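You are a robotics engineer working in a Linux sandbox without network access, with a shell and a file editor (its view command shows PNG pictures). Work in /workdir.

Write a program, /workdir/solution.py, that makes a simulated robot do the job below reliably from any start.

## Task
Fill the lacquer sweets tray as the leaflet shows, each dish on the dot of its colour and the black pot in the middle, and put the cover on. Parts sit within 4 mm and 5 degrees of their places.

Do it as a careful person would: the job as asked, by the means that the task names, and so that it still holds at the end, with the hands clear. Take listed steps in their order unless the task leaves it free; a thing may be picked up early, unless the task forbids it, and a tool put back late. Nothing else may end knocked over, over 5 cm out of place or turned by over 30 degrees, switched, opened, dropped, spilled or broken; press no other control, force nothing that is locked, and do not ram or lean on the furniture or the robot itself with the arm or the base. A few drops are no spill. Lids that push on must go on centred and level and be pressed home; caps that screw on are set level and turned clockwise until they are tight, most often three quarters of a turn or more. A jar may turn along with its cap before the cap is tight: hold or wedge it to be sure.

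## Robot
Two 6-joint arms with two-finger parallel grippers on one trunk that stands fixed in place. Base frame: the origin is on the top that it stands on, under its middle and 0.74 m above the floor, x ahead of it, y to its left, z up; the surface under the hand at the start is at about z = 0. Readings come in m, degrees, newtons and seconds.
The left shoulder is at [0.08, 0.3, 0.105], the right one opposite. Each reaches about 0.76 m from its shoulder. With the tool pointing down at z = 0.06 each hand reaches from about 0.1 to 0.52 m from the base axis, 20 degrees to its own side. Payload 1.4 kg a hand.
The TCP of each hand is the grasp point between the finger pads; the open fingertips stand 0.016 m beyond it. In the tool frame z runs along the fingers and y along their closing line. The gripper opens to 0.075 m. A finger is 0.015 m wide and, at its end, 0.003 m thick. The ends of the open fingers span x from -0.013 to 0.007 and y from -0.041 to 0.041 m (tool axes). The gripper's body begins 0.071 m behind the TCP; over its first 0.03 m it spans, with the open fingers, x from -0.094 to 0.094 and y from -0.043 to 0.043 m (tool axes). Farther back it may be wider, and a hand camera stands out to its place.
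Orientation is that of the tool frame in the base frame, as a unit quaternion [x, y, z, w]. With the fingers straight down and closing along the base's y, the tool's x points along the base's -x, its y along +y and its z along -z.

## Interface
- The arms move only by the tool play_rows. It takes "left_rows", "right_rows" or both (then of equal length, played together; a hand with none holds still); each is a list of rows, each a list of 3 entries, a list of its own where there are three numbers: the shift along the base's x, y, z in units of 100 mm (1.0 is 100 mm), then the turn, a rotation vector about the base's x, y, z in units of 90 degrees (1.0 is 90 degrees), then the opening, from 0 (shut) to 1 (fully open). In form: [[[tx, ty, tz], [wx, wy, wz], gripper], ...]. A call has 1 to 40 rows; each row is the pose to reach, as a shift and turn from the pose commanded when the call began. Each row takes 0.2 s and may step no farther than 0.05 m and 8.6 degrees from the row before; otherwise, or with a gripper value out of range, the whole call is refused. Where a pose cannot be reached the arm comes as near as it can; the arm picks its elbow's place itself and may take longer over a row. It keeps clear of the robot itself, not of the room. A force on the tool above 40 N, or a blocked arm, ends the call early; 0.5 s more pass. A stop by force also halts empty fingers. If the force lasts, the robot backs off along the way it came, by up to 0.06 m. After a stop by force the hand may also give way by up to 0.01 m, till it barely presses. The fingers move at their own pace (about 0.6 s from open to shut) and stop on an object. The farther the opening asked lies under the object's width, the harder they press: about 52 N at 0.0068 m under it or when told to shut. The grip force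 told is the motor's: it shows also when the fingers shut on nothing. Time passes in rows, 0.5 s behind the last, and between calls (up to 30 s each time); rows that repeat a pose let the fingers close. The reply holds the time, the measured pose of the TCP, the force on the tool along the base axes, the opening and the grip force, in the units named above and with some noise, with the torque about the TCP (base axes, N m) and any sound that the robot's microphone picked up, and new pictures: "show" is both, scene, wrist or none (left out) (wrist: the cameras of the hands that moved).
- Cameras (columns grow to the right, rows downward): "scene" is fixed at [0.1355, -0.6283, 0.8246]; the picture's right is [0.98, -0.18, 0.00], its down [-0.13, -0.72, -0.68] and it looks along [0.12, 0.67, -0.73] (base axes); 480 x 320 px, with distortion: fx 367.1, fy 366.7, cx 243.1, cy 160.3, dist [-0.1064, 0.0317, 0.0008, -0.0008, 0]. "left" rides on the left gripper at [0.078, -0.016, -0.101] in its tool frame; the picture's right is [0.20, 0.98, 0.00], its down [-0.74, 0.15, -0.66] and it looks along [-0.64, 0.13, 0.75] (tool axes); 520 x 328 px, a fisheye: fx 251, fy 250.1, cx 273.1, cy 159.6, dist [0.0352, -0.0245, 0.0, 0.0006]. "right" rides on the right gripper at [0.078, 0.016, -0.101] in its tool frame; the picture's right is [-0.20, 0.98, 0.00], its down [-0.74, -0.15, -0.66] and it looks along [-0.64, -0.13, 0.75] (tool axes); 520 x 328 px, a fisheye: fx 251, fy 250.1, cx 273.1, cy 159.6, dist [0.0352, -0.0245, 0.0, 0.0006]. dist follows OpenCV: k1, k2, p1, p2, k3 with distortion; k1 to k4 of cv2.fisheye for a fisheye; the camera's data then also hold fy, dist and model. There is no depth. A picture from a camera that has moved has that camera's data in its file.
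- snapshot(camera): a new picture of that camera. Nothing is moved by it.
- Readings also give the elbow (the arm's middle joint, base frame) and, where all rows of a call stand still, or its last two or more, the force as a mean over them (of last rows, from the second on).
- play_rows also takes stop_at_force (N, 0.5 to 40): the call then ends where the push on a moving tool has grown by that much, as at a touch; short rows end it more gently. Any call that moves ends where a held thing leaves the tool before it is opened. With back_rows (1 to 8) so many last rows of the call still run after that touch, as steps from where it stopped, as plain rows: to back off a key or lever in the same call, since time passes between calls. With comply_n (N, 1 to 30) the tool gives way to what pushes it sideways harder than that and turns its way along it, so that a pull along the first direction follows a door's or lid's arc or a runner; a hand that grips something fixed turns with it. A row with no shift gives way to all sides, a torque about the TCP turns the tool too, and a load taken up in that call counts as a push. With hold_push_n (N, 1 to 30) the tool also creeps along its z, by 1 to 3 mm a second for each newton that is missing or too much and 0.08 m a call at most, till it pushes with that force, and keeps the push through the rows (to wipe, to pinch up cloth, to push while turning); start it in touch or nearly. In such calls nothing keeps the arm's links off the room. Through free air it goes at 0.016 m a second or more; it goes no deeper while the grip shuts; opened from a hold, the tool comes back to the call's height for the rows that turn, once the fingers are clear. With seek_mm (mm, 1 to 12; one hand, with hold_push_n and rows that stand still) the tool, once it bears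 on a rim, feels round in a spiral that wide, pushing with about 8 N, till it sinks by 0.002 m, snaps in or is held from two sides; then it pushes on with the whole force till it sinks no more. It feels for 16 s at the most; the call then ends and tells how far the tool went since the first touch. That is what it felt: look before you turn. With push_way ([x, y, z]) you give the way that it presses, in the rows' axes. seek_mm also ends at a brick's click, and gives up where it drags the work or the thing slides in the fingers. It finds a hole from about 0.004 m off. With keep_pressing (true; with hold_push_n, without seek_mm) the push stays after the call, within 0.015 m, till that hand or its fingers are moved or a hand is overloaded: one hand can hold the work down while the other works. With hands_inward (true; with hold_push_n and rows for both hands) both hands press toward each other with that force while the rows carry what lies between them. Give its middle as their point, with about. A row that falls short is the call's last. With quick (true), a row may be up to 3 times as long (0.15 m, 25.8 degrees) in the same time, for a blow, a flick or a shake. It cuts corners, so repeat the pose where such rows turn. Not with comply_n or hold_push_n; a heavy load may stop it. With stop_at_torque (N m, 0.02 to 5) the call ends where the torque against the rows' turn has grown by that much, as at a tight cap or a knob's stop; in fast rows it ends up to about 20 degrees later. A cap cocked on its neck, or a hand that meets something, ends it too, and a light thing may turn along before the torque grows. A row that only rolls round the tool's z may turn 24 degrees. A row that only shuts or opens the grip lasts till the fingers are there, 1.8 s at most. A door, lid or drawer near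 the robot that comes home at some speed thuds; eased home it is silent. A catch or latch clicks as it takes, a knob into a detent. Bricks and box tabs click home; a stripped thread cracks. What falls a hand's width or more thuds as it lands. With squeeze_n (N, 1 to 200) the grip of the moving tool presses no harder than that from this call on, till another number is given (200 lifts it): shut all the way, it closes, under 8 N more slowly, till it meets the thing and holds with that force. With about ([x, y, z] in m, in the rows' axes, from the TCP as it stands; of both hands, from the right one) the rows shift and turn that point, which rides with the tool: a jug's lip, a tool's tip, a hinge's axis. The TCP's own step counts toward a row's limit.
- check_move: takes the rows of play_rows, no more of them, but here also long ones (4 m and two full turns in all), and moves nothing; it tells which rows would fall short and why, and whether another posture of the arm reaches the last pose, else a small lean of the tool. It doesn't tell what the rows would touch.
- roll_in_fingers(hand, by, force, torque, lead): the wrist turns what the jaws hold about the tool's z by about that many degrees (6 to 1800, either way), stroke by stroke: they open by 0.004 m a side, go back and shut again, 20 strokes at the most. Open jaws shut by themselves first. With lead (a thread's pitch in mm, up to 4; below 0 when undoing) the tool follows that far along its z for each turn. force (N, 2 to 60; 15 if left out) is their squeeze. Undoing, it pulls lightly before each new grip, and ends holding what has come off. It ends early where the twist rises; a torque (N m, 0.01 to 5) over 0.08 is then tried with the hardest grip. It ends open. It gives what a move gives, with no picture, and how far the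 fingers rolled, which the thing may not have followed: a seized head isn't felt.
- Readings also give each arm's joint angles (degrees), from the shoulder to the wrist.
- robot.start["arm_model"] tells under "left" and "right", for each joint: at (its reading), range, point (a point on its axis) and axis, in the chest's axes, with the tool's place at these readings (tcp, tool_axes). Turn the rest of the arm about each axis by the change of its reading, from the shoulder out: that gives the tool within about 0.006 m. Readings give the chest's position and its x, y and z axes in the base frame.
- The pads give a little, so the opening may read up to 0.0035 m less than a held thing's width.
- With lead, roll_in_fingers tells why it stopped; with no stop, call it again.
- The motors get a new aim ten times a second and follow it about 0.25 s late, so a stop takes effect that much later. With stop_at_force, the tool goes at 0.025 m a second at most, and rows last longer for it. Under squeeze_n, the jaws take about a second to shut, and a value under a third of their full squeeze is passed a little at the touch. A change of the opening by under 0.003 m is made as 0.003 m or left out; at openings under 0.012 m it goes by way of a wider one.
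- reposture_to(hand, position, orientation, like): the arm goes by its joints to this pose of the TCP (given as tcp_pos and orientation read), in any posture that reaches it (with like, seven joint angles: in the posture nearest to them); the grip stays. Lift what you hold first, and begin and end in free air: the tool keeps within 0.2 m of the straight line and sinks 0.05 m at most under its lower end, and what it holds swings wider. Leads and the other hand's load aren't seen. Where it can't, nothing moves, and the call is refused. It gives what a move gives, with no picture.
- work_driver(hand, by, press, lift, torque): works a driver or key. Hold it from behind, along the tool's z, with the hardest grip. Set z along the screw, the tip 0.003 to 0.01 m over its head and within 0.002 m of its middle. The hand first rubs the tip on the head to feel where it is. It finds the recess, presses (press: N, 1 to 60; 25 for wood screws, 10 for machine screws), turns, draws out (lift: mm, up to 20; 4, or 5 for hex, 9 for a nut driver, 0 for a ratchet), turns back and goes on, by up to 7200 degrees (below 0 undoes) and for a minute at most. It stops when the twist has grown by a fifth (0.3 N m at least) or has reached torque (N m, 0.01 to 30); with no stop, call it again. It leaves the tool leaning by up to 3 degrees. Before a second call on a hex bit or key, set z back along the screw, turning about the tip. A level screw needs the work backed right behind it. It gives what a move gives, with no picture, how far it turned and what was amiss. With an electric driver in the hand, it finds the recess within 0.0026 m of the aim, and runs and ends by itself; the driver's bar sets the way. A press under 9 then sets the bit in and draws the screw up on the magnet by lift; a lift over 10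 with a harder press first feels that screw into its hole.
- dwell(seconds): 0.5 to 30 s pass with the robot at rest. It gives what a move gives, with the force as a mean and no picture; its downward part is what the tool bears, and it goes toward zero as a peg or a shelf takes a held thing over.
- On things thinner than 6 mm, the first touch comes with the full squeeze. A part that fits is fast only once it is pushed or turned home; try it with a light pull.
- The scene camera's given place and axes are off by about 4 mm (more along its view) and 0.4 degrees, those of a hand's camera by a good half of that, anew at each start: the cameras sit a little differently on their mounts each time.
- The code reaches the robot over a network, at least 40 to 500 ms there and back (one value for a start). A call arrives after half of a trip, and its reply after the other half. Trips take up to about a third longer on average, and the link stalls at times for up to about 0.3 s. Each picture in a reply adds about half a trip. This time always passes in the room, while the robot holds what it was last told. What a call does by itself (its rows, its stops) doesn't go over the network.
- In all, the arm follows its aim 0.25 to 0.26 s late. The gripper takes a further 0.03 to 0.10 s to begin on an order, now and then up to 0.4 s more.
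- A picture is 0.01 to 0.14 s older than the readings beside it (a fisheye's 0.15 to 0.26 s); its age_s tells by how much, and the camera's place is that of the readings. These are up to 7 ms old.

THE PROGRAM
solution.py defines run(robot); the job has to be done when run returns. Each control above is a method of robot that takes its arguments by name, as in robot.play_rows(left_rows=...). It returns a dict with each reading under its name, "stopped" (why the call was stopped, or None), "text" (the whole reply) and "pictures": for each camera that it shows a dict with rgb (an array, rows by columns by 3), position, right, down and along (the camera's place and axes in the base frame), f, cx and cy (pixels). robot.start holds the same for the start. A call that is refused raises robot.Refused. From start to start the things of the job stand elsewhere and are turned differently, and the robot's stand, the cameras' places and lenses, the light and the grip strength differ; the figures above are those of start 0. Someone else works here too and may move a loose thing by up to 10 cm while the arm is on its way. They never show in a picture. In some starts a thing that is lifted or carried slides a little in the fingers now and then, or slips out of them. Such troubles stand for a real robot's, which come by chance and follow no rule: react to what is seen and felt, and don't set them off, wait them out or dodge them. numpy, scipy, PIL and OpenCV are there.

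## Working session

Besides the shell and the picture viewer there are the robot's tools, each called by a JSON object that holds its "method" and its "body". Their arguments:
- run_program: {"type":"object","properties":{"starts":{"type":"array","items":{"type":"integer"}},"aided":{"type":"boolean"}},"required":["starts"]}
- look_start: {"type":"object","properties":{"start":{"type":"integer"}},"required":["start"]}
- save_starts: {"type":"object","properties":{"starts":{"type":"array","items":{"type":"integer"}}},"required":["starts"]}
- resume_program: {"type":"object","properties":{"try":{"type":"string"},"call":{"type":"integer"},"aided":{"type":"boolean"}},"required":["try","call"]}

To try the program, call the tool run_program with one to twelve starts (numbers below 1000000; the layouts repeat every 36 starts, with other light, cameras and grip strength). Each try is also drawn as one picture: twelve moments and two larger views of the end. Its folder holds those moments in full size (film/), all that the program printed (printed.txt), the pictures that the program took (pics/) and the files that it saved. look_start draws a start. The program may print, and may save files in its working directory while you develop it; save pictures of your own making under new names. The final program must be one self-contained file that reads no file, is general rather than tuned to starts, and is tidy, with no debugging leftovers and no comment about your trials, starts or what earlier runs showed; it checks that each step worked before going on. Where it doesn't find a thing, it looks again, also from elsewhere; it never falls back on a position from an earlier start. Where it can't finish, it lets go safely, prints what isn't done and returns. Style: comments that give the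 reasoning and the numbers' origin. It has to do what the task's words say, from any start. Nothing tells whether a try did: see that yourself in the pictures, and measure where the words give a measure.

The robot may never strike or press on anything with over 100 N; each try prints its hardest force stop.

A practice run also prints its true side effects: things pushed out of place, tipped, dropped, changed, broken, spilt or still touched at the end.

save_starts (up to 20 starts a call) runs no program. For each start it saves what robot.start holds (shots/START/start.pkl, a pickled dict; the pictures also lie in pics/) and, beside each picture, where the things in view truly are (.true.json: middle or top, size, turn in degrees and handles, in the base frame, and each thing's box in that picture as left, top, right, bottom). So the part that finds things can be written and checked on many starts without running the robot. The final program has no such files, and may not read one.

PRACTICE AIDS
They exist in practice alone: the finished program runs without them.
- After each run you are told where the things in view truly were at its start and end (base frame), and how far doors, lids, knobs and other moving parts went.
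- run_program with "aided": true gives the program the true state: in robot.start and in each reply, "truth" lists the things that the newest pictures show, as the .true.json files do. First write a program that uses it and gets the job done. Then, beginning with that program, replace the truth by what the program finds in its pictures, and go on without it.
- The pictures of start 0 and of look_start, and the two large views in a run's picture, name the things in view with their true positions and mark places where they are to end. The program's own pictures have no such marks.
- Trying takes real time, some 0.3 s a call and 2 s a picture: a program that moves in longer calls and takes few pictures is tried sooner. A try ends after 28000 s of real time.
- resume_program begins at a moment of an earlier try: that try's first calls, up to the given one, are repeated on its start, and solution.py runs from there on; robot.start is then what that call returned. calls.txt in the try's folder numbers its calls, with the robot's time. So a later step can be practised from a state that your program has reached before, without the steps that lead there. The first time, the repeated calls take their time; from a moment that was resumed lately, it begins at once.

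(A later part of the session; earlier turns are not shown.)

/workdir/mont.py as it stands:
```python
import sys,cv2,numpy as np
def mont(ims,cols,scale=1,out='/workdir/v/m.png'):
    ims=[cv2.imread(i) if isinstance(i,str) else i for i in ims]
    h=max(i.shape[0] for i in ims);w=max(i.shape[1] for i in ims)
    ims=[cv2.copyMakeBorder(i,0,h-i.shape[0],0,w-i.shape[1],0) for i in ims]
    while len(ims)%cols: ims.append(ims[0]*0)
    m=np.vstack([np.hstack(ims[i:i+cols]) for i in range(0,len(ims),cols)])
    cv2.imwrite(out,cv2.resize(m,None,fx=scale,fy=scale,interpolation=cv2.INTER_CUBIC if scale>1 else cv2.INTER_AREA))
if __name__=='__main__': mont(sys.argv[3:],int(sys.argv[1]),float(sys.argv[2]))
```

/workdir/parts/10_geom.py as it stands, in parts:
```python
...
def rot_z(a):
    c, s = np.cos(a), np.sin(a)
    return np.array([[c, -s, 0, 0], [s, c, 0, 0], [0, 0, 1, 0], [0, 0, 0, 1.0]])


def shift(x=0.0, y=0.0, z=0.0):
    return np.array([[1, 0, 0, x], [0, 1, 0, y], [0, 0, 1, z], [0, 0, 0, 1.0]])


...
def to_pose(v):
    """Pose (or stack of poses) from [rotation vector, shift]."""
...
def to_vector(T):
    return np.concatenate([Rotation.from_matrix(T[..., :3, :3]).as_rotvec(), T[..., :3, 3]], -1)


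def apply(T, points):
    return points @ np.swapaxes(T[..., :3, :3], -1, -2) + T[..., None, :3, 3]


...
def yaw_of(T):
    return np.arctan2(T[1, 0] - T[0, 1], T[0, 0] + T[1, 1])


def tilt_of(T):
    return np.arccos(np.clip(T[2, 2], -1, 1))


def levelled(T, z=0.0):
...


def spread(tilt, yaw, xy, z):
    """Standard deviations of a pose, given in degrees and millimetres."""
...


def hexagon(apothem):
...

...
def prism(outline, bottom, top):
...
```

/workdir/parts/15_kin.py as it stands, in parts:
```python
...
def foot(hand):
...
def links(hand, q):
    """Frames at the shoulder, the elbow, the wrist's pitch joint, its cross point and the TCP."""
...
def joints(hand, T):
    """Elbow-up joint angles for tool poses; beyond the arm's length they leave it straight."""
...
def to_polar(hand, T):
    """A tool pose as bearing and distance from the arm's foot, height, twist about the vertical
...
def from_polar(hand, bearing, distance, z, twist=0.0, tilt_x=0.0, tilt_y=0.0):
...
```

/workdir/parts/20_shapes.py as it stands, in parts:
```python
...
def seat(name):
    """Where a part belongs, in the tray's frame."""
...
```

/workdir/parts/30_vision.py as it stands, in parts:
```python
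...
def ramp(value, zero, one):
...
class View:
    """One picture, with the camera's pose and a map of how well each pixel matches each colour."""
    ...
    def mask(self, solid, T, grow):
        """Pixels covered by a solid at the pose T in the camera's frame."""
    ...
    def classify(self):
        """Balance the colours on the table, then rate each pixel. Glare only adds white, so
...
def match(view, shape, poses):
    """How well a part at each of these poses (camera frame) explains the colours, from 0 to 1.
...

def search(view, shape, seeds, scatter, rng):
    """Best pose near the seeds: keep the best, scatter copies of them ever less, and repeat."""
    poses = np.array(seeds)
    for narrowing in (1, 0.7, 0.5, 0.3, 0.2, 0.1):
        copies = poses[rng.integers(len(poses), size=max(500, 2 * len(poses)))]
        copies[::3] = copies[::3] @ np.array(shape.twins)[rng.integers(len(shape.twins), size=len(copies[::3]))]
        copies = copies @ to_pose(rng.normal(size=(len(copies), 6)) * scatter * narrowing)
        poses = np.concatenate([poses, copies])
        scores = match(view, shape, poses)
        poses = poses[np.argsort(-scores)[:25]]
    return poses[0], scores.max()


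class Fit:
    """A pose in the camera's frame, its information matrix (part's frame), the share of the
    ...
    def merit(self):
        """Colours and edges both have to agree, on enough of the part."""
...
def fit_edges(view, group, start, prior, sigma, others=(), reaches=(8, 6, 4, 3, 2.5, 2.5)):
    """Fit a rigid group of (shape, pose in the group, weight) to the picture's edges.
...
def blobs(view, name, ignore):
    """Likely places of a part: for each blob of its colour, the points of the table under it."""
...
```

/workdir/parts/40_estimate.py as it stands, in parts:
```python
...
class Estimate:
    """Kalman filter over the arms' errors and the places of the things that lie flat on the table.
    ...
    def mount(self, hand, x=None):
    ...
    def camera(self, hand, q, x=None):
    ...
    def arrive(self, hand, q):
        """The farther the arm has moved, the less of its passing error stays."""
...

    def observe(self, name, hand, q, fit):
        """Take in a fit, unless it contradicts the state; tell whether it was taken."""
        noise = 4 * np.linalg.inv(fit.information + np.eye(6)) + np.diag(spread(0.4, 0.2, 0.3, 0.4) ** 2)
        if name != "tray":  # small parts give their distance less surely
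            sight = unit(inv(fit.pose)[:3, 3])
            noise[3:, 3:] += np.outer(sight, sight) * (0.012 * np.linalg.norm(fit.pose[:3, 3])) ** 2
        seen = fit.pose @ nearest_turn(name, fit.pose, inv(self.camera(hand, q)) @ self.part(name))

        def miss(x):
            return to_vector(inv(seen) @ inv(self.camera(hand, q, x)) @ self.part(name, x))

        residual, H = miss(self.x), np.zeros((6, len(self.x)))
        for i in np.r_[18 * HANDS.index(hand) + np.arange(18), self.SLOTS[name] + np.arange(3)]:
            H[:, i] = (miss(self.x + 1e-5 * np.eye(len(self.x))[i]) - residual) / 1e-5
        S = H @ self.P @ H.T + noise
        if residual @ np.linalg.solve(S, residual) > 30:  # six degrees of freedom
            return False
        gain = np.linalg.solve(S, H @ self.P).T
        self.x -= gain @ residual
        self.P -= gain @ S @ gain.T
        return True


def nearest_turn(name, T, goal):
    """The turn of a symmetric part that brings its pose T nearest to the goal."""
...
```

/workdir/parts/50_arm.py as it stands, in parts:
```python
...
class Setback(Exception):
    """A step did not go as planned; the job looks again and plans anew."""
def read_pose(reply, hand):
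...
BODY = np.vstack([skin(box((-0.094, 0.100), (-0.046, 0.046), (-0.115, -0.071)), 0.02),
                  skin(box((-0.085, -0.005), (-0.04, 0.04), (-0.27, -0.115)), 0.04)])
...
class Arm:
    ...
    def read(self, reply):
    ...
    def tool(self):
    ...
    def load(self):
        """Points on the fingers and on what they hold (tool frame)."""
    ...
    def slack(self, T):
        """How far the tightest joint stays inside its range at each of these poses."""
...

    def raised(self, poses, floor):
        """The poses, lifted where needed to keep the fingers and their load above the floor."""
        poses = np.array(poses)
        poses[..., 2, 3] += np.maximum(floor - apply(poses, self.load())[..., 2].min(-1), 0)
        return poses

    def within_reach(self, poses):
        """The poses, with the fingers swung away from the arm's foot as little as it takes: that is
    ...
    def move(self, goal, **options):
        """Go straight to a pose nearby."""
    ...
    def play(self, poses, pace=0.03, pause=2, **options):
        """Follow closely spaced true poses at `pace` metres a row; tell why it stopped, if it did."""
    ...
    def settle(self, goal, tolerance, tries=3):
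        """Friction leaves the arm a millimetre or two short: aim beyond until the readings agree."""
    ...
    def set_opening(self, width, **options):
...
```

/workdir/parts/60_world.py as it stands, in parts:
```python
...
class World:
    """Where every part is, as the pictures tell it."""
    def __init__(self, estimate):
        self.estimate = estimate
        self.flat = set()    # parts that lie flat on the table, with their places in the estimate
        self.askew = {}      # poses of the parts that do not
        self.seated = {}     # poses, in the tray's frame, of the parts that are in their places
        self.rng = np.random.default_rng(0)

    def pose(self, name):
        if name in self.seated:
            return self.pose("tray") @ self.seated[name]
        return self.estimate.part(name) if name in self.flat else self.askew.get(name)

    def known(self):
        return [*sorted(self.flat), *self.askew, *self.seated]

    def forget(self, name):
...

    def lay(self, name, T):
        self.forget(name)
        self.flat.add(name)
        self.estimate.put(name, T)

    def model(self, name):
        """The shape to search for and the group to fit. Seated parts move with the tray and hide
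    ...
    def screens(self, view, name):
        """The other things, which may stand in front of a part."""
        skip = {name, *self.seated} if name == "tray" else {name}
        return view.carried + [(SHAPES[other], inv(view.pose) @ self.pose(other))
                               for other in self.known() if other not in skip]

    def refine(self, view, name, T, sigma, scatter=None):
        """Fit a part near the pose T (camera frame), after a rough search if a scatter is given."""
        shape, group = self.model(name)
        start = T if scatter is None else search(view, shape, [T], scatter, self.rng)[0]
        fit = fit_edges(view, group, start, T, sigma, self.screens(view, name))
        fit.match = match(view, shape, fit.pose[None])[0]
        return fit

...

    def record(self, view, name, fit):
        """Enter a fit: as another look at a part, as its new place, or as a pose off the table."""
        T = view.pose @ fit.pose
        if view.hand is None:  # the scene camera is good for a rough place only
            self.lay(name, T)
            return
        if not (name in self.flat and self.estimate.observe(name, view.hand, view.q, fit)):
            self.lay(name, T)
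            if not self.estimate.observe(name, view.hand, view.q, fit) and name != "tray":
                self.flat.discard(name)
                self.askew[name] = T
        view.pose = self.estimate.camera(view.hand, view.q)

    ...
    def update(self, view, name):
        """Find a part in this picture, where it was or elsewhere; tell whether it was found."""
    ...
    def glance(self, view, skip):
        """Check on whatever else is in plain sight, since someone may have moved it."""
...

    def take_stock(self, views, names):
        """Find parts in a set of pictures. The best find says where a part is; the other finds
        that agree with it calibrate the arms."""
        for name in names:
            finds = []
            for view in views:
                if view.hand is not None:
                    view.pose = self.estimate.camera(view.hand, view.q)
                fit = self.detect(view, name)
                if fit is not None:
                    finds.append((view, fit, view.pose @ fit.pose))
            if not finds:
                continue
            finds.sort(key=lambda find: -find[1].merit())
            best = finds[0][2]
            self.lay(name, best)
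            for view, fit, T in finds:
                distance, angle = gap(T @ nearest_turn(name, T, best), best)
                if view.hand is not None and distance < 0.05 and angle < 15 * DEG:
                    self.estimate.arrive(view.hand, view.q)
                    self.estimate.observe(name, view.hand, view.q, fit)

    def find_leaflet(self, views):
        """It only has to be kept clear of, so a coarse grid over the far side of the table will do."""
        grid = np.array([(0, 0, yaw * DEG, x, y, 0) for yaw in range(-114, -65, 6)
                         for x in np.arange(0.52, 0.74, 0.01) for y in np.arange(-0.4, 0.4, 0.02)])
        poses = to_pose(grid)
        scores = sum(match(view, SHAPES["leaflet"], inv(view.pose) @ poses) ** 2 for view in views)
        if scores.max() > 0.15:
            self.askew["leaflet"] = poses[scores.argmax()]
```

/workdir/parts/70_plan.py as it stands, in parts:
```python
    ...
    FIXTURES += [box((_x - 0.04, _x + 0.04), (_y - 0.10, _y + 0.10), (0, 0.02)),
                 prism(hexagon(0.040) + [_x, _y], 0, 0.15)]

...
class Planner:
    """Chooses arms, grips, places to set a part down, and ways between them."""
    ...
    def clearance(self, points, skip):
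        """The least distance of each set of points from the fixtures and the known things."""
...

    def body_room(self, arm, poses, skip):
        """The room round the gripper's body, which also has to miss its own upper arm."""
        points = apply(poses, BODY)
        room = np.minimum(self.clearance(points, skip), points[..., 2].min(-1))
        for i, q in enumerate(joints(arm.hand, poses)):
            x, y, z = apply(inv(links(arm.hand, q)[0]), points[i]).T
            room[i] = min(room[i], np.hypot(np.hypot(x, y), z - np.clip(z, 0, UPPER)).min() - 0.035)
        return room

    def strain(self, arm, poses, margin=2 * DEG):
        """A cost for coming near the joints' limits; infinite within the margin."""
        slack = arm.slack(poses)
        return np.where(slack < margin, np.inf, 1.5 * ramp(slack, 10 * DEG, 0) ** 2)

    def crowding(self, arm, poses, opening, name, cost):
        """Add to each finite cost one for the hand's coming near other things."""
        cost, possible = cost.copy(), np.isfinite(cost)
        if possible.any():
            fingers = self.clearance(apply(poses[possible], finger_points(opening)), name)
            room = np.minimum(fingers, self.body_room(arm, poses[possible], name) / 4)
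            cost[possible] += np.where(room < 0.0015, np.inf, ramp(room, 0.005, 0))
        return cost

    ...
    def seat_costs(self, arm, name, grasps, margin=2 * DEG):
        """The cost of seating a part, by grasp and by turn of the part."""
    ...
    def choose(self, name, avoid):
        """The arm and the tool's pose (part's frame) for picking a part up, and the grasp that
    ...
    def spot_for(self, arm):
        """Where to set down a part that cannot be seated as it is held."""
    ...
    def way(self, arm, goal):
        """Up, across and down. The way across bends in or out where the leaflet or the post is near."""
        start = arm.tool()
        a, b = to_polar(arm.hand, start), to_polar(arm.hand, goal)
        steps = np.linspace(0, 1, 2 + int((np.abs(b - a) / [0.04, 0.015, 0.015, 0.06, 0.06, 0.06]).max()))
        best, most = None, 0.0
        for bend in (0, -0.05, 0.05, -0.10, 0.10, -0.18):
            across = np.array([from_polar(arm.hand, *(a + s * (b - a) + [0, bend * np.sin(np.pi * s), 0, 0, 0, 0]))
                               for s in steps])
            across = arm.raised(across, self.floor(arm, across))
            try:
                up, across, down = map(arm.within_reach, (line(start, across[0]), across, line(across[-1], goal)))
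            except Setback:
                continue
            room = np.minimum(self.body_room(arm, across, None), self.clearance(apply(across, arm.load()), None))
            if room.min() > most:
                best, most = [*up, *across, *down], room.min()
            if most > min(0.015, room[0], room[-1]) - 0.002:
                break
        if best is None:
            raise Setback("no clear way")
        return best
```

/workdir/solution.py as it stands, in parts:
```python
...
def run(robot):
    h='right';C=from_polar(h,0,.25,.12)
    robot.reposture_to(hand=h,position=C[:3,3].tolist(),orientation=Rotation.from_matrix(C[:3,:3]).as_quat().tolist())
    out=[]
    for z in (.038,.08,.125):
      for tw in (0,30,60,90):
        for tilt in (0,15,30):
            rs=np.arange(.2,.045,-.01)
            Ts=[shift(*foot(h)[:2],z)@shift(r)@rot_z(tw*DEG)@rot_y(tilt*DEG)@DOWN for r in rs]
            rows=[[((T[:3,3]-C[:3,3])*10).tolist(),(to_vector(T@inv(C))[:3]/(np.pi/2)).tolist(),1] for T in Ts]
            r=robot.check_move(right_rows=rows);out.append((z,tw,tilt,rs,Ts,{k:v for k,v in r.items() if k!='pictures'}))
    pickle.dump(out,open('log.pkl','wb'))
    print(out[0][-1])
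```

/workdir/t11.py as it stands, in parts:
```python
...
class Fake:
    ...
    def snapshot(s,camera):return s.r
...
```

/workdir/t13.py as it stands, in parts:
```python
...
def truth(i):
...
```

```bash
cd /workdir && sed -i 's/for z in (.038,.08,.125):/for z in (.036,.06,.09,.125):/; s/for tw in (0,30,60,90):/for tw in range(-120,121,15):/; s/for tilt in (0,15,30):/for tilt in (-30,-15,0,15,30,45):/; s/rs=np.arange(.2,.045,-.01)/rs=np.arange(.24,.045,-.01)/; s/print(out\[0\]\[-1\])/pass/' solution.py && cat solution.py
```

```text
exec(open('/workdir/dev.py').read().replace('from mont import mont',''))
def run(robot):
    h='right';C=from_polar(h,0,.25,.12)
    robot.reposture_to(hand=h,position=C[:3,3].tolist(),orientation=Rotation.from_matrix(C[:3,:3]).as_quat().tolist())
    out=[]
    for z in (.036,.06,.09,.125):
      for tw in range(-120,121,15):
        for tilt in (-30,-15,0,15,30,45):
            rs=np.arange(.24,.045,-.01)
            Ts=[shift(*foot(h)[:2],z)@shift(r)@rot_z(tw*DEG)@rot_y(tilt*DEG)@DOWN for r in rs]
            rows=[[((T[:3,3]-C[:3,3])*10).tolist(),(to_vector(T@inv(C))[:3]/(np.pi/2)).tolist(),1] for T in Ts]
            r=robot.check_move(right_rows=rows);out.append((z,tw,tilt,rs,Ts,{k:v for k,v in r.items() if k!='pictures'}))
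    pickle.dump(out,open('log.pkl','wb'))
    pass
```

{"method": "run_program", "body": {"starts": [16], "aided": true}}

```text
start 16: the program ran to its end; ended at 77 s after 409 calls; force stops 0; side effects: none; picture: runs/010_start16/film.png
truly, at the start (base frame, m): lacquer sweets tray middle [0.387, -0.006, 0.012], turned -83.0 degrees; red sweets dish middle [0.471, 0.266, 0.018], turned 105.0 degrees; yellow sweets dish middle [0.158, -0.141, 0.018], turned 83.0 degrees; green sweets dish middle [0.41, 0.396, 0.018], turned 96.0 degrees; orange sweets dish middle [0.166, 0.046, 0.018], turned 110.0 degrees; blue sweets dish middle [0.172, -0.309, 0.018], turned 163.0 degrees; white sweets dish middle [0.293, 0.217, 0.018], turned 63.0 degrees; melon seed pot middle [0.167, 0.307, 0.028], turned -165.0 degrees; lacquer cover middle [0.446, -0.287, 0.045], turned -75.0 degrees; leaflet middle [0.722, 0.087, 0.133], turned -98.0 degrees
truly, at the end (base frame, m): lacquer sweets tray middle [0.387, -0.006, 0.012], turned -83.0 degrees; red sweets dish middle [0.471, 0.266, 0.018], turned 105.0 degrees; yellow sweets dish middle [0.158, -0.141, 0.018], turned 83.0 degrees; green sweets dish middle [0.41, 0.396, 0.018], turned 96.0 degrees; orange sweets dish middle [0.166, 0.046, 0.018], turned 110.0 degrees; blue sweets dish middle [0.172, -0.309, 0.018], turned 163.0 degrees; white sweets dish middle [0.293, 0.217, 0.018], turned 63.0 degrees; melon seed pot middle [0.167, 0.307, 0.028], turned -165.0 degrees; lacquer cover middle [0.446, -0.287, 0.045], turned -75.0 degrees; leaflet middle [0.722, 0.087, 0.133], turned -98.0 degrees
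```

```bash
cd /workdir && cat > t15.py <<'E'
exec(open('dev.py').read())
import re
from scipy.optimize import least_squares
D=[];tab={}
for z,tw,tilt,rs,Ts,r in pickle.load(open('runs/010_start16/log.pkl','rb')):
    m=re.search(r'\(row (\d+): ([^;]*); short by ([\d.]+) m and ([\d.]+)',r['text'])
    v='  .'
    if m and 'body' in m[2]:
        k=int(m[1])-1;rl=min(rs[k]+float(m[3]),rs[k]+.012);T=shift(rl-rs[k])@Ts[k];v='%3d'%(rl*1e3)+('>' if k==0 else '')
        if k>0:D.append(T)
    tab.setdefault((z,tilt),[]).append(v)
for k,v in tab.items():print('%.3f %3d'%k,*v)
D=np.array(D);q=joints('right',D);S=np.array([inv(links('right',x)[0]) for x in q])
def feats(p):
    cam=apply(S@D,np.array([[p[0],.016,-.101]]))[:,0]
    a=np.hypot(np.hypot(cam[:,0],cam[:,1]),cam[:,2]-np.clip(cam[:,2],0,UPPER))-p[1]
    sides=apply(D,np.array([[p[2],s*p[3],p[4]] for s in (-1,1)]))-foot('right')
    b=np.hypot(np.hypot(sides[...,0]-p[7],sides[...,1]),np.maximum(sides[...,2]-p[6],0)).min(1)-p[5]
    return np.minimum(a,b),a<b
r=least_squares(lambda p:feats(p)[0],[.078,.06,0,.06,-.09,.07,.1,0],loss='soft_l1',f_scale=.003)
f,w=feats(r.x);print(r.x*1e3,np.percentile(f,[0,2,10,50,90,98,100])*1e3,w.mean())
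E
python3 t15.py
```

```text
0.036 -30   .   . 130 137 139 131 119 183 208 209 179 130 139 136 131   .   .
0.036 -15   . 135 133 136 131 119 113 158 191 189 170 127 133 134 133 135   .
0.036   0 151 137 131 130 120 101  86 127 158 160 151 115 121 130 130 137 153
0.036  15 151 135 129 120 104  81  74 103 127 131 129 117 105 120 126 133 149
0.036  30 151 131 121 107  84  75  65  84  95 100 101 104  99 108 120 131 155
0.036  45 141 128 111  89  84  79   .   .   .   .   .  88  91  93 111 131 148
0.060 -30   .   . 126 136 137 129 114 175 211 211 183 131 139 137 126   .   .
0.060 -15   . 127 129 133 128 114  98 141 180 179 160 117 131 134 127 128   .
0.060   0 148 133 129 128 118 101  86 110 146 150 139 110 118 128 126 133 149
0.060  15 153 134 126 120 108  90  74  84 110 114 110 103 108 119 124 133 153
0.060  30 151 133 123 110  96  81  69  71  91  95  94  93  96 109 121 131 148
0.060  45 151 129 118 101  89   .   .   .   .   .   .   .  88 101 117 131 155
0.090 -30   .   . 117 124 121 111  96 151 198 194 161 111 124 125 117   .   .
0.090 -15   . 118 118 121 117 103  88  74 159 160 134 106 118 121 118 119   .
0.090   0 133 123 117 116 111 100  86  71 114 114  99 101 111 115 115 121 133
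0.090  15 145 124 114 111 106  97  84  69  93  97  91  97 105 110 114 123 145
0.090  30 151 123 114 108 104  99   .   .   .   .   .  98 101 107 117 124 149
0.090  45 149 127 115 104   .   .   .   .   .   .   .   .   . 104 119 128 145
0.125 -30   .   .   .   .   .   .   .   . 160 159   .   .   .   .   .   .   .
0.125 -15   .   .   . 107 101  90  77  63  97  93  81  93 103 109   .   .   .
0.125   0   .   . 108 109 106  97  84   .  75  78  86  98 106 106 107   .   .
0.125  15   .   .   . 105 105   .   .   .   .   .   .   . 104   .   .   .   .
0.125  30 134   .   .   .   .   .   .   .   .   .   .   .   .   .   .   . 133
0.125  45 147   .   .   .   .   .   .   .   .   .   .   .   .   .   .   . 144
[ 96.32  45.24 -20.23  25.54 -51.69 101.34   4.85   6.49] [-34.91 -21.44  -9.46   0.10   9.00  16.69  23.61] 0.22789115646258504
```

```bash
cd /workdir && cat >> t15.py <<'E'
def seg(P,top):return np.hypot(np.hypot(P[...,0],P[...,1]),P[...,2]-np.clip(P[...,2],-1 if top<.2 else 0,top))
def feats(p):
    a=seg(apply(S@D,np.array([p[0:3]])),UPPER)[:,0]-p[3]
    b=seg(apply(D,np.array([[p[4],s*p[5],p[6]] for s in (-1,1)]))-foot('right')-[p[9],0,0],p[8]).min(1)-p[7]
    c=seg(apply(S@D,np.array([[p[10],s*p[11],p[12]] for s in (-1,1)])),UPPER).min(1)-p[13]
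    F=np.array([a,b,c]);return F.min(0),F.argmin(0)
rng=np.random.default_rng(0);best=None
for t in range(25):
    x0=np.array([.085,.016,-.101,.055,-.02,.05,-.07,.07,.02,0,-.06,.06,-.1,.05])+rng.normal(size=14)*.015
    r=least_squares(lambda p:np.r_[feats(p)[0],.02*(p-x0)],x0,loss='soft_l1',f_scale=.003)
    if best is None or r.cost<best.cost:best=r
f,w=feats(best.x);print(best.x*1e3,np.percentile(f,[0,2,10,50,90,98,100])*1e3,np.bincount(w))
E
python3 t15.py | tail -2
```

```text
[ 96.32  45.24 -20.23  25.54 -51.69 101.34   4.85   6.49] [-34.91 -21.44  -9.46   0.10   9.00  16.69  23.61] 0.22789115646258504
[  96.68   10.74 -115.72   42.99   13.92   47.95   14.81   43.03   13.28  124.50  -23.32   43.96  -76.43   56.84] [-32.24 -19.33  -6.84  -0.28   6.24  11.79  15.86] [  54  214   26]
```

```bash
cd /workdir && python3 - <<'E'
s=open('t15.py').read().split('def feats(p):')[0].replace("for k,v in tab.items():print('%.3f %3d'%k,*v)","")
exec(s)
k=D[:,2,3]<.1;D=D[k];S=S[k]
def seg(P,top):return np.hypot(np.hypot(P[...,0],P[...,1]),P[...,2]-np.clip(P[...,2],0,top))
def feats(p):
    a=seg(apply(S@D,np.array([[p[0],p[1],p[2]]])),UPPER)[:,0]-p[3]
    P=apply(D,np.array([[p[4],s*p[5],p[6]] for s in (-1,1)]))-foot('right')
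    b=np.hypot(P[...,0],P[...,1]).min(1)-p[7]
    return np.minimum(a,b),a<b
rng=np.random.default_rng(0);R=[]
for t in range(30):
    x0=np.array([.085,.016,-.101,.055,-.02,.05,-.05,.07])+rng.normal(size=8)*.015
    r=least_squares(lambda p:np.r_[(lambda f:np.where(f>0,6*f,f))(feats(p)[0]),.05*(p-x0)],x0);R.append((r.cost,t,r.x))
for c,t,x in sorted(R)[:3]:
    f,w=feats(x);print(x*1e3,np.percentile(f,[0,2,10,50,90,98,100])*1e3,w.mean())
E
```

```text
[  87.29   17.85 -117.89   59.45  -25.32   17.23  -49.85  122.04] [-50.31 -34.62 -19.61  -7.70   0.54   3.29   7.11] 0.2366412213740458
[  87.29   17.85 -117.89   59.45  -25.32   17.23  -49.86  122.05] [-50.31 -34.62 -19.61  -7.70   0.54   3.29   7.11] 0.2366412213740458
[  87.30   17.85 -117.89   59.45  -25.32   17.23  -49.85  122.04] [-50.31 -34.62 -19.61  -7.70   0.54   3.29   7.11] 0.2366412213740458
```

```bash
cd /workdir && python3 - <<'E'
p='parts/70_plan.py';s=open(p).read()
s=s.replace("prism(hexagon(0.040) + [_x, _y], 0, 0.15)]","prism(hexagon(0.035) + [_x, _y], 0, 0.10)]")
a=s.index('    def body_room');b=s.index('    def strain')
s=s[:a]+'''    def body_room(self, poses, skip):
        points = apply(poses, BODY)
        return np.minimum(self.clearance(points, skip), points[..., 2].min(-1))

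'''+s[b:]
s=s.replace('''            room = np.minimum(fingers, self.body_room(arm, poses[possible], name) / 4)
            cost[possible] += np.where(room < 0.0015, np.inf, ramp(room, 0.005, 0))
''','''            room = np.minimum(fingers, self.body_room(poses[possible], name) / 4)
            blocked = (room < 0.0015) | [arm.meets_itself(T) for T in poses[possible]]
            cost[possible] += np.where(blocked, np.inf, ramp(room, 0.005, 0))
''')
s=s.replace("self.body_room(arm, across, None)","self.body_room(across, None)")
open(p,'w').write(s)
p='parts/50_arm.py';s=open(p).read()
s=s.replace('''    def raised(self''','''    def meets_itself(self, T):
        """Whether the robot would stop short of this pose to keep the camera off the upper arm or
        the gripper off the arm's column. The distances are those at which check_move objects."""
        camera, *jaws = apply(T, np.array([[0.087, -0.017 * SIDE[self.hand], -0.118],
                                           [-0.025, 0.017, -0.05], [-0.025, -0.017, -0.05]]))
        if np.linalg.norm((camera - foot(self.hand))[:2]) > 0.3:
            return False
        off_arm = apply(inv(links(self.hand, joints(self.hand, T))[0]), camera[None])[0]
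        return np.hypot(*off_arm[:2]) < 0.060 or min(np.hypot(*(p - foot(self.hand))[:2]) for p in jaws) < 0.122

    def raised(self''')
open(p,'w').write(s)
E
timeout 560 python3 t13.py 16 18 21 28 34 7 10 15
```

```text
16  5s  | l-5 l-5 | l-15 | r0 | l0 | l0 r-5 | r25 r0 | l25 | r10
18  2s  | l-15 | l0 ?orange | l0 | l0 | r15 | l-10 | r-20
21  4s  | r-25 | l-10L5 | l0 | l0 | l-10 r-5 | r15L5 | l5 | r-10
28  3s  | r-15 | l0 r-5 | l-10 | l-25 | l-15 | r5 l0 | l-20 | r-15
34  2s  | l-5 | l-10 | l-25 | l-10 | l-25 | r5 r-15 | l-25 | r-20
 7  4s  | l0 | l10 | l5L5 | l0 | l0 | l-10 | l5 | r10 l0
10  3s  | l0 | l-15 l0 | l-10L10 | l0 | l0 | r5 | l-15 | r-25
15  3s  | r10 | r-15 | r0 | l-35 r0 | r0 | r0 | r-20 | r5
```

```bash
cd /workdir && python3 - <<'E'
p='parts/60_world.py';s=open(p).read()
a=s.index('    def refine(self');b=s.index('    def record(self')
s=s[:a]+'''    def fit(self, view, name, start, prior, sigma, twins=False):
        """Fit a part's edges from this start (camera frame); for a dish, from its twins as well."""
        shape, group = self.model(name)
        fits = []
        for twin in shape.twins if twins and name in DOTS else [np.eye(4)]:
            fits.append(fit_edges(view, group, start @ twin, prior @ twin, sigma, self.screens(view, name)))
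            fits[-1].match = match(view, shape, fits[-1].pose[None])[0]
        return max(fits, key=Fit.merit)

    def track(self, view, name):
        """Fit a part where it is expected; None if it is not there."""
        T = inv(view.pose) @ self.pose(name)
        sigma = spread(2, 6, 15, 6) if name in self.flat else spread(8, 8, 15, 10)
        fit = self.fit(view, name, T, T, sigma)
        if fit.support < 0.7:
            start = search(view, self.model(name)[0], [T], spread(0.7, 5, 8, 2), self.rng)[0]
            prior = T @ rot_z(yaw_of(inv(T) @ start))
            fit = max(fit, self.fit(view, name, start, prior, sigma, twins=True), key=Fit.merit)
        return fit if fit.support > 0.45 and fit.amount > 15 and fit.match > 0.15 else None

    def in_hand(self, view, name, T):
        """Fit the part in the fingers, where it may have slid; None if it does not show there."""
        shape = SHAPES[name]
        group, sigma = [(shape, np.eye(4), 1.0)], spread(4, 3, 5, 5)
        fit = fit_edges(view, group, T, T, sigma)
        if fit.support < 0.7:
            for scatter in (spread(3, 3, 3, 3), spread(10, 5, 8, 8)):
                start = search(view, shape, [T], scatter, self.rng, twins=False)[0]
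                fit = max(fit, fit_edges(view, group, start, start, sigma), key=lambda f: f.amount)
        return fit if fit.support > 0.35 and fit.amount > 10 else None

    def taken(self, name, T):
        """Whether another thing stands here; the sweets in one dish can look like another dish."""
        middle = T[:3, 3] * [1, 1, 0] + 0.003 * UP
        return any(SHAPES[other].solids[0].distance(apply(inv(self.pose(other)), middle[None]))[0] < 0.01
                   for other in self.known() if other != name and other not in self.seated)

    def detect(self, view, name, fallen=False):
        """The best fit of a part anywhere in the picture, or None. A part that has fallen may lie
        on the tray or lean on something."""
        shape = self.model(name)[0]
        ignore = np.zeros(view.open.shape, bool)
        if name not in ("tray", "cover"):
            for other in ["cover", "leaflet"] + ([] if fallen else ["tray"]):
                if self.pose(other) is not None:
                    ignore |= view.mask(SHAPES[other].solids[0], inv(view.pose) @ self.pose(other), 0)
        fits, back = [], inv(view.pose)
        for points in blobs(view, name, ignore):
            seeds = np.zeros((500, 6))
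            seeds[:, 2] = self.rng.uniform(-np.pi, np.pi, len(seeds))
            # The blob may be the whole part or only its rim, so try its middle as well as its points.
            seeds[:, 3:5] = points[self.rng.integers(len(points), size=len(seeds))]
            seeds[::2, 3:5] = points.mean(0) + self.rng.normal(size=(250, 2)) * 0.3 * shape.radius
            seeds[:, 5] = self.rng.uniform(0, 0.045, len(seeds)) * fallen
            scatter = spread(10, 12, 10, 8) if fallen else spread(0.7, 12, 200 * shape.radius, 3)
            T, score = search(view, shape, back @ to_pose(seeds), scatter, self.rng)
            if score > 0.25 and (fallen or not self.taken(name, view.pose @ T)):
                prior = T if fallen else back @ levelled(view.pose @ T)
                sigma = spread(15, 10, 20, 20) if fallen else spread(2, 10, 30, 10)
                fits.append(self.fit(view, name, T, prior, sigma, twins=True))
        return max((fit for fit in fits if fit.merit() > 0.25), key=Fit.merit, default=None)

'''+s[b:]
s=s.replace('''        self.rng = np.random.default_rng(0)
''','''        self.last_seen = {}  # where the parts were that have gone missing
        self.rng = np.random.default_rng(0)
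''')
s=s.replace('''    def lay(self, name, T):''','''    def lose(self, name, T):
        self.forget(name)
        self.last_seen[name] = T

    def lay(self, name, T):''')
s=s.replace('''        skip = {name, *self.seated} if name == "tray" else {name}
''','''        skip = {name, *self.seated} if name == "tray" or self.pose("tray") is None else {name}
''')
s=s.replace('''        if name in self.seated:
            return self.pose("tray") @ self.seated[name]
''','''        if name in self.seated:
            return self.pose("tray") @ self.seated[name] if "tray" in self.flat else None
''')
s=s.replace('''        return [*sorted(self.flat), *self.askew, *self.seated]
''','''        return [name for name in SHAPES if self.pose(name) is not None]
''')
s=s.replace('''        skip = {name, *self.seated} if name == "tray" or self.pose("tray") is None else {name}
''','''        skip = {name, *self.seated} if name == "tray" else {name}
''')
a=s.index('    def take_stock');b=s.index('    def find_leaflet')
s=s[:a]+'''    def take_stock(self, views, names):
        """Find parts in a set of pictures. The best find says where a part is; the other finds
        that agree with it calibrate the arms."""
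        finds = [(name, view, self.detect(view, name)) for name in names for view in views]
        finds = sorted((find for find in finds if find[2]), key=lambda find: -find[2].merit())
        for name, view, fit in finds:
            T = view.pose @ fit.pose
            if self.pose(name) is None and not self.taken(name, T):
                self.lay(name, T)
            if name in self.flat and view.hand is not None:
                distance, angle = gap(T @ nearest_turn(name, T, self.pose(name)), self.pose(name))
                if distance < 0.06 and angle < 15 * DEG:
                    self.estimate.arrive(view.hand, view.q)
                    self.estimate.observe(name, view.hand, view.q, fit)
                    for other in views:
                        if other.hand is not None:
                            other.pose = self.estimate.camera(other.hand, other.q)

'''+s[b:]
open(p,'w').write(s)
p='parts/30_vision.py';s=open(p).read()
s=s.replace("def search(view, shape, seeds, scatter, rng):","def search(view, shape, seeds, scatter, rng, twins=True):")
s=s.replace('''        copies[::3] = copies[::3] @ np.array(shape.twins)[rng.integers(len(shape.twins), size=len(copies[::3]))]
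''','''        if twins:
            copies[::3] = copies[::3] @ rng.choice(shape.twins, len(copies[::3]))
''')
open(p,'w').write(s)
p='parts/40_estimate.py';s=open(p).read()
s=s.replace('''    def observe(self''','''    def loosen(self, name):
        """Allow for a part having been nudged."""
        rows = self.SLOTS[name] + np.arange(3)
        self.P[rows, rows] += 0.002 ** 2, 0.002 ** 2, DEG ** 2

    def observe(self''')
open(p,'w').write(s)
E
cat > parts/80_job.py <<'E'


# ---------------------------------------------------------------- the job

# Bearing (degrees, toward the arm's own side) and distance of the places from which each hand
# looks over the table. The last is also where it waits, out of the other arm's way.
LOOKOUTS = [(0, 0.33), (-40, 0.32), (-70, 0.16), (-25, 0.16), (20, 0.16), (35, 0.32), (65, 0.16)]
LOOKOUT_HEIGHT = 0.15
SQUEEZE = 30   # N; firm on rigid lacquer, and well under the gripper's most
TOUCH = 15     # N; above the joints' friction, which also shows as force
ATTEMPTS = 14  # per part; a relay or a part that was moved each take one


class Job:
    def __init__(self, robot):
        self.robot = robot
        mounts = {hand: inv(read_pose(robot.start, hand)) @ View(robot.start["pictures"][hand]).read
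                  for hand in HANDS}
        self.estimate = Estimate(mounts)
        self.arms = [Arm(robot, hand, self.estimate) for hand in HANDS]
        self.world = World(self.estimate)
        self.planner = Planner(self.world, self.arms)
        self.working = list(self.arms)  # the arms that are not parked
        self.failed = []                # picks of the present part that went wrong
        self.surveys = 0

    # ------------------------------------------------------------ getting about

    def lookout(self, arm, bearing, distance):
        return from_polar(arm.hand, SIDE[arm.hand] * bearing * DEG, distance, LOOKOUT_HEIGHT)

    def follow(self, arm, goal):
        arm.trim = np.zeros(6)
        stopped = arm.play(self.planner.way(arm, goal))
        if stopped:
            raise Setback(stopped)

    def park(self, arm):
        if arm in self.working:
            self.follow(arm, self.lookout(arm, *LOOKOUTS[-1]))
            self.working.remove(arm)

    def travel(self, arm, goal):
        """Only one arm at a time is over the table."""
        for other in self.arms:
            if other is not arm:
                self.park(other)
        self.working = [arm]
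        self.follow(arm, goal)

    def approach(self, arm, goal, tolerance):
        stopped = arm.move(goal, pace=0.015)
        if stopped:
            raise Setback(stopped)
        arm.settle(goal, tolerance)

    # ------------------------------------------------------------ looking

    def look(self, arm):
        """A picture from the hand, which also measures anew how a part sits in the fingers."""
        view = arm.snapshot()
        if arm.held is not None:
            fit = self.world.in_hand(view, arm.held, arm.held_seen)
            if fit is not None:
                arm.held_seen = fit.pose
            view.carried = [(SHAPES[arm.held], arm.held_seen)]
            for solid in SHAPES[arm.held].screens:
                view.open[view.mask(solid, arm.held_seen, 2)] = 0
        return view

    def survey(self):
        """Look over the whole table for what is missing, from other bearings each time."""
        views, turn = [], (0, 17, -12)[self.surveys % 3]
        self.surveys += 1
        for arm in self.arms:
            for bearing, distance in LOOKOUTS:
                self.travel(arm, self.lookout(arm, bearing + turn, distance))
                views.append(self.look(arm))
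            if turn == 0:
                self.working.remove(arm)
        views.append(View(self.robot.snapshot(camera="scene")["pictures"]["scene"]).classify())
        absent = {*self.world.known(), *self.world.seated, *(arm.held for arm in self.arms)}
        self.world.take_stock(views, [name for name in ("tray", "cover") if name not in absent])
        if "leaflet" not in absent:
            self.world.find_leaflet(views)
        self.world.take_stock(views, [name for name in STEPS[:-1] if name not in absent])

    def locate(self, name):
        """Look for a missing part: round where it was last, then everywhere."""
        if self.world.pose(name) is not None:
            return
        if name in self.world.last_seen:
            near = self.world.last_seen[name]
            arm = min(self.arms, key=lambda arm: to_polar(arm.hand, near)[1] + 0.1 * (arm not in self.working))
            bearing, distance = to_polar(arm.hand, near)[:2]
            # The camera sees best what lies 5 to 10 cm beyond the fingers.
            for short, aside in ((0.07, 0), (0.17, 0), (0.10, 0.10), (0.10, -0.10), (-0.03, 0)):
                place = bearing + aside / max(distance, 0.2), np.clip(distance - short, 0.13, 0.42)
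                self.travel(arm, from_polar(arm.hand, *place, LOOKOUT_HEIGHT))
                if self.world.update(self.look(arm), name):
                    return
        self.survey()
        if self.world.pose(name) is None:
            raise Setback(f"the {name} is nowhere to be seen")

    def confirm(self, arm, name, planned):
        """Look at a part that a plan relies on; give its pose, turned to match the planned one."""
        view = self.look(arm)
        if not self.world.update(view, name):
            self.world.lose(name, planned)
            raise Setback(f"the {name} is no longer there")
        self.world.glance(view, [name])
        T = self.world.pose(name)
        T = T @ nearest_turn(name, T, planned)
        distance, angle = gap(T, planned)
        if distance > 0.025 or angle > 12 * DEG:
            raise Setback(f"the {name} has moved")
        return T

    # ------------------------------------------------------------ handling

    def pick(self, name):
        grip = GRIPS[name]
        arm, pick, grasp = self.planner.choose(name, self.failed)
        T = self.world.pose(name)
        arm.opening = grip.opening
        self.travel(arm, arm.raised(T @ pick, max(EMPTY_FLOOR, T[2, 3] + grip.top + 0.035)))
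        T = self.confirm(arm, name, T)
        if arm.slack(T @ pick) < 0:
            raise Setback("the grip is out of reach")
        self.failed.append((arm.hand, grasp))
        self.approach(arm, arm.raised(T @ pick, T[2, 3] + grip.top + 0.012), 0.003)
        T = self.confirm(arm, name, T)
        self.approach(arm, arm.raised(T @ pick, T[2, 3] + grip.top + 0.006), 0.002)
        if arm.move(T @ pick, pace=0.005, stop_at_force=TOUCH):
            raise Setback("the fingers met something on the way down")
        arm.settle(T @ pick, 0.0012)
        if gap(arm.tool(), T @ pick)[0] > 0.005:
            raise Setback("the fingers did not get to the grip")
        arm.set_opening(0, squeeze_n=SQUEEZE)
        if abs(arm.width - grip.width) > 0.006:
            raise Setback("the fingers did not close on the part")
        arm.held, arm.held_seen = name, inv(grasp @ self.estimate.mount(arm.hand))
        self.world.lose(name, T)
        self.approach(arm, shift(z=0.03) @ arm.tool(), 0.01)
        self.look(arm)
        self.failed.pop()
        return arm

    def let_go(self, arm):
        """Open just enough, since neighbours are near, and rise straight up."""
        name, T = arm.held, arm.tool() @ inv(arm.grasp())
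        arm.set_opening(GRIPS[name].release)
        arm.held = None
        self.world.forget(name)
        self.world.askew[name] = T
        self.approach(arm, arm.raised(arm.tool(), T[2, 3] + GRIPS[name].top + 0.035), 0.01)

    def set_down(self, arm):
        """Put the part on a free place on the table, to be taken anew."""
        name, spot = arm.held, self.planner.spot_for(arm)
        self.travel(arm, shift(z=0.03) @ spot @ arm.grasp())
        self.world.glance(self.look(arm), [])
        self.approach(arm, shift(z=0.012) @ spot @ arm.grasp(), 0.002)
        arm.move(shift(z=-0.004) @ spot @ arm.grasp(), pace=0.005, stop_at_force=TOUCH)
        self.let_go(arm)
        self.world.lay(name, self.world.pose(name))
        self.world.update(self.look(arm), name)

    def insert(self, arm, turn):
        """Lower the part into its place in steps. The part and the tray show in the same picture,
        so the arm's own errors drop out of the comparison."""
        name, tray = arm.held, self.world.pose("tray")
        place = seat(name) @ rot_z(2 * np.pi * turn / SHAPES[name].turns)

        def above(height):
            return shift(z=height) @ tray @ place @ arm.grasp()

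        self.travel(arm, above(0.07))
        # First over the neighbours' tops, then just over the rim.
        for height in (0.045, 0.021):
            tray = self.confirm(arm, "tray", tray)
            if arm.slack(above(0)) < -1 * DEG:
                raise Setback("the place is out of reach")
            self.approach(arm, above(height), 0.001)
        for _ in range(3):
            tray = self.confirm(arm, "tray", tray)
            self.approach(arm, above(0.018), 0.0006)
            arm.move(above(-0.002), pace=0.005, stop_at_force=TOUCH)
            self.estimate.loosen("tray")
            tray = self.confirm(arm, "tray", tray)
            if (arm.tool() @ inv(arm.grasp()))[2, 3] < FLOOR + 0.004:
                break
            self.approach(arm, above(0.021), 0.002)
        self.let_go(arm)
        self.estimate.loosen("tray")
        self.inspect(arm, name, place)

    def inspect(self, arm, name, place):
        """Count a part as seated only if a picture shows it so."""
        view = self.look(arm)
        self.world.update(view, "tray")
        fit = self.world.track(view, name)
        if fit is None:
            self.world.lose(name, self.world.pose(name))
            raise Setback(f"the {name} does not show in the tray")
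        T = self.world.askew[name] = view.pose @ fit.pose
        off = to_vector(inv(self.world.pose("tray") @ place) @ T)
        if np.hypot(*off[3:5]) < 0.003 and off[5] < 0.004 and np.abs(off[:3]).max() < 4 * DEG:
            self.world.forget(name)
            self.world.seated[name] = place

    def regroup(self):
        """After a setback: find out whether the fingers still hold their part, and clear empty ones."""
        for arm in self.working:
            if arm.held is not None and arm.width < GRIPS[arm.held].width / 2:
                self.world.lose(arm.held, arm.tool())
                arm.held = None
            if arm.held is None and arm.opening == 0:
                arm.set_opening(FULL_OPENING)

    def bring(self, name):
        """Get one part into its place, planning anew after each setback; tell whether it is there."""
        self.failed = []
        for _ in range(ATTEMPTS):
            try:
                self.locate("tray")
                arm = next((arm for arm in self.arms if arm.held == name), None)
                if arm is None:
                    self.locate(name)
                    arm = self.pick(name)
                costs = self.planner.seat_costs(arm, name, arm.grasp()[None], margin=0)[0]
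                if np.isfinite(costs).any():
                    self.insert(arm, costs.argmin())
                else:
                    self.set_down(arm)
            except Setback as setback:
                print(f"{name}: {setback}")
                self.regroup()
            if name in self.world.seated:
                return True
        return False

    def do(self):
        self.survey()
        for name in STEPS:
            if not self.bring(name):
                break
        for arm in self.arms:
            self.park(arm)
        undone = [name for name in STEPS if name not in self.world.seated]
        print("Not in place: " + ", ".join(undone) if undone else "The tray is filled and covered.")


def run(robot):
    Job(robot).do()
E
cat > shim.py <<'E'


# ======== development shim
import pickle, time, traceback
NAME={'lacquer sweets tray':'tray','melon seed pot':'pot','lacquer cover':'cover','leaflet':'leaflet',**{c+' sweets dish':c for c in DOTS}}
def _f(v):return '['+' '.join('%5.1f'%x for x in v)+']'
def _md(T):v=to_vector(T);return _f(v[:3]/DEG)+_f(v[3:]*1e3)
class Rec:
    def __init__(s,robot):s.r=robot;s.start=robot.start;s.Refused=robot.Refused;s.log=[('start',{},robot.start)];s.truth={};s.t=0;s.note(robot.start)
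    def note(s,r):
        for t in r.get('truth') or []:
            if t['name'] in NAME:s.truth[NAME[t['name']]]=t
        s.t=r.get('t',s.t);s.last=r
    def __getattr__(s,n):
        def call(**k):
            r=getattr(s.r,n)(**k);s.log.append((n,k,r));s.note(r);return r
        return call
REC=None;VERB=True
def say(*a):print('%3d %5.0f'%(len(REC.log)-1,REC.t),*a,flush=True)
def _tp(n):
    t=REC.truth.get(n);return None if t is None else shift(t['centre'][0],t['centre'][1],t['foot_top_z'][0])@rot_z(t['yaw']*DEG)
def _wrap(cls,name,before=None,after=None):
    f=getattr(cls,name)
    def g(s,*a,**k):
        if before:before(s,*a,**k)
        r=f(s,*a,**k)
        if after:after(s,r,*a,**k)
        return r
    setattr(cls,name,g)
def _fit(f):return 'NONE' if f is None else 'sup %.2f amt %3.0f match %.2f'%(f.support,f.amount,f.match)
def _true(n):
    if n in REC.truth and 'tray' in REC.truth:
        T=inv(_tp('tray')@seat(n))@_tp(n);return 'TRUE '+_md(T@nearest_turn(n,T,np.eye(4)))[19:]+' yaw %.0f tilt %s'%(yaw_of(T@nearest_turn(n,T,np.eye(4)))/DEG,REC.truth[n]['tilt'])
    return ''
_wrap(Planner,'choose',after=lambda s,r,n,a:say('== pick',n,r[0].hand,'tilt %.0f lean %.0f'%(tilt_of(r[2]@DOWN)/DEG,gap(r[1],r[2])[1]/DEG),'at',_f(s.world.pose(n)[:3,3]*1e3),'q',_f(joints(r[0].hand,s.world.pose(n)@r[1])/DEG)))
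_wrap(Job,'insert',before=lambda s,arm,*a:say('== insert',arm.held))
_wrap(Job,'set_down',before=lambda s,arm,*a:say('== set down',arm.held))
_wrap(Job,'survey',after=lambda s,r:say('survey',*['%s%s'%(n,_f(s.world.pose(n)[:2,3]*1e3)) if s.world.pose(n) is not None else n+' MISSING' for n in SHAPES]))
_wrap(World,'in_hand',after=lambda s,r,v,n,T:say('   in hand',_fit(r),'' if r is None else _md(inv(T)@r.pose)))
def _tr(s,r,v,n):
    say('   track',n,_fit(r),'' if r is None else _md(inv(s.pose(n))@v.pose@r.pose))
_wrap(World,'track',after=_tr)
_wrap(World,'lay',before=lambda s,n,T:n in s.flat and say('   RELAID',n,_md(inv(s.pose(n))@T)))
def _pl(s,r,poses,pace=0,pause=0,**o):
    if r or o:say('   play',s.hand,o,'stopped:',r,'width %.1f'%(s.width*1e3),'F',_f(REC.last[s.hand+'_ft_force']),_md(inv(poses[-1])@s.tool()) if len(poses) else '')
_wrap(Arm,'play',after=_pl)
def _se(s,r,goal,tol,*a,**k):
    if tol<.002:say('   settled',_md(inv(s.within_reach([goal])[0])@s.tool()),'F',_f(REC.last[s.hand+'_ft_force']))
_wrap(Arm,'settle',after=_se)
def _co(s,r,arm,n,planned):
    if n=='tray' and arm.held:
        T=inv(r@seat(arm.held))@arm.tool()@inv(arm.grasp());say('   held vs seat',_md(T@nearest_turn(arm.held,T,np.eye(4))),_true(arm.held))
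_wrap(Job,'confirm',after=_co)
_wrap(Job,'inspect',after=lambda s,r,arm,n,*a:say('** inspect',n,'seated' if n in s.world.seated else 'NOT SEATED',_true(n)))
def run(robot):
    global REC,JOB
    REC=Rec(robot);t0=time.time()
    try:JOB=Job(REC);JOB.do()
    except Exception:traceback.print_exc();print(traceback.format_exc())
    finally:
        print('cpu %.0f real %.0f'%(time.process_time(),time.time()-t0))
        if not hasattr(robot,'replay'):pickle.dump(REC.log,open('log.pkl','wb'))
E
cat > build.sh <<'E'
#!/bin/sh
# build.sh dev | final
cd /workdir; if [ "$1" = final ]; then cat parts/*.py > solution.py; else cat parts/*.py shim.py > solution.py; fi
python3 -c "import ast;ast.parse(open('solution.py').read())" && wc -l solution.py
E
chmod +x build.sh; ./build.sh dev; python3 t11.py runs/008_start25
```

```text
1588 solution.py
runs/008_start25 22.8s [ 0.04 -0.97  0.60  4.47 -1.71 -3.54] [ 0.15 -0.32  1.26  1.28  1.26 -1.21]
  tray    [  1.08 -12.36   0.29] 0:0.33X 1:0.52 4:0.64 5:0.51 6:0.39
  red     [  1.66   0.18  16.27] 0:0.43
  yellow  [ 1.02  7.50  9.73] 4:0.61 5:0.61 6:0.64 8:0.39
  green   [  1.24 -13.78  10.22] 0:0.37 1:0.35 2:0.35 5:0.26
  orange  [  0.87   7.99 -16.57] 0:0.53 1:0.51 2:0.28 4:0.45 5:0.36
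  blue    [  0.78   2.60  11.90] 6:0.82 7:0.51 8:0.36
  white   [  0.46  14.94  18.09] 1:0.78 2:0.81 3:0.83 8:0.31X
  pot     None
  cover   [ -0.26  -3.67 -16.06] 4:0.28
  leaflet [ 1.00  1.71 -1.49]
```

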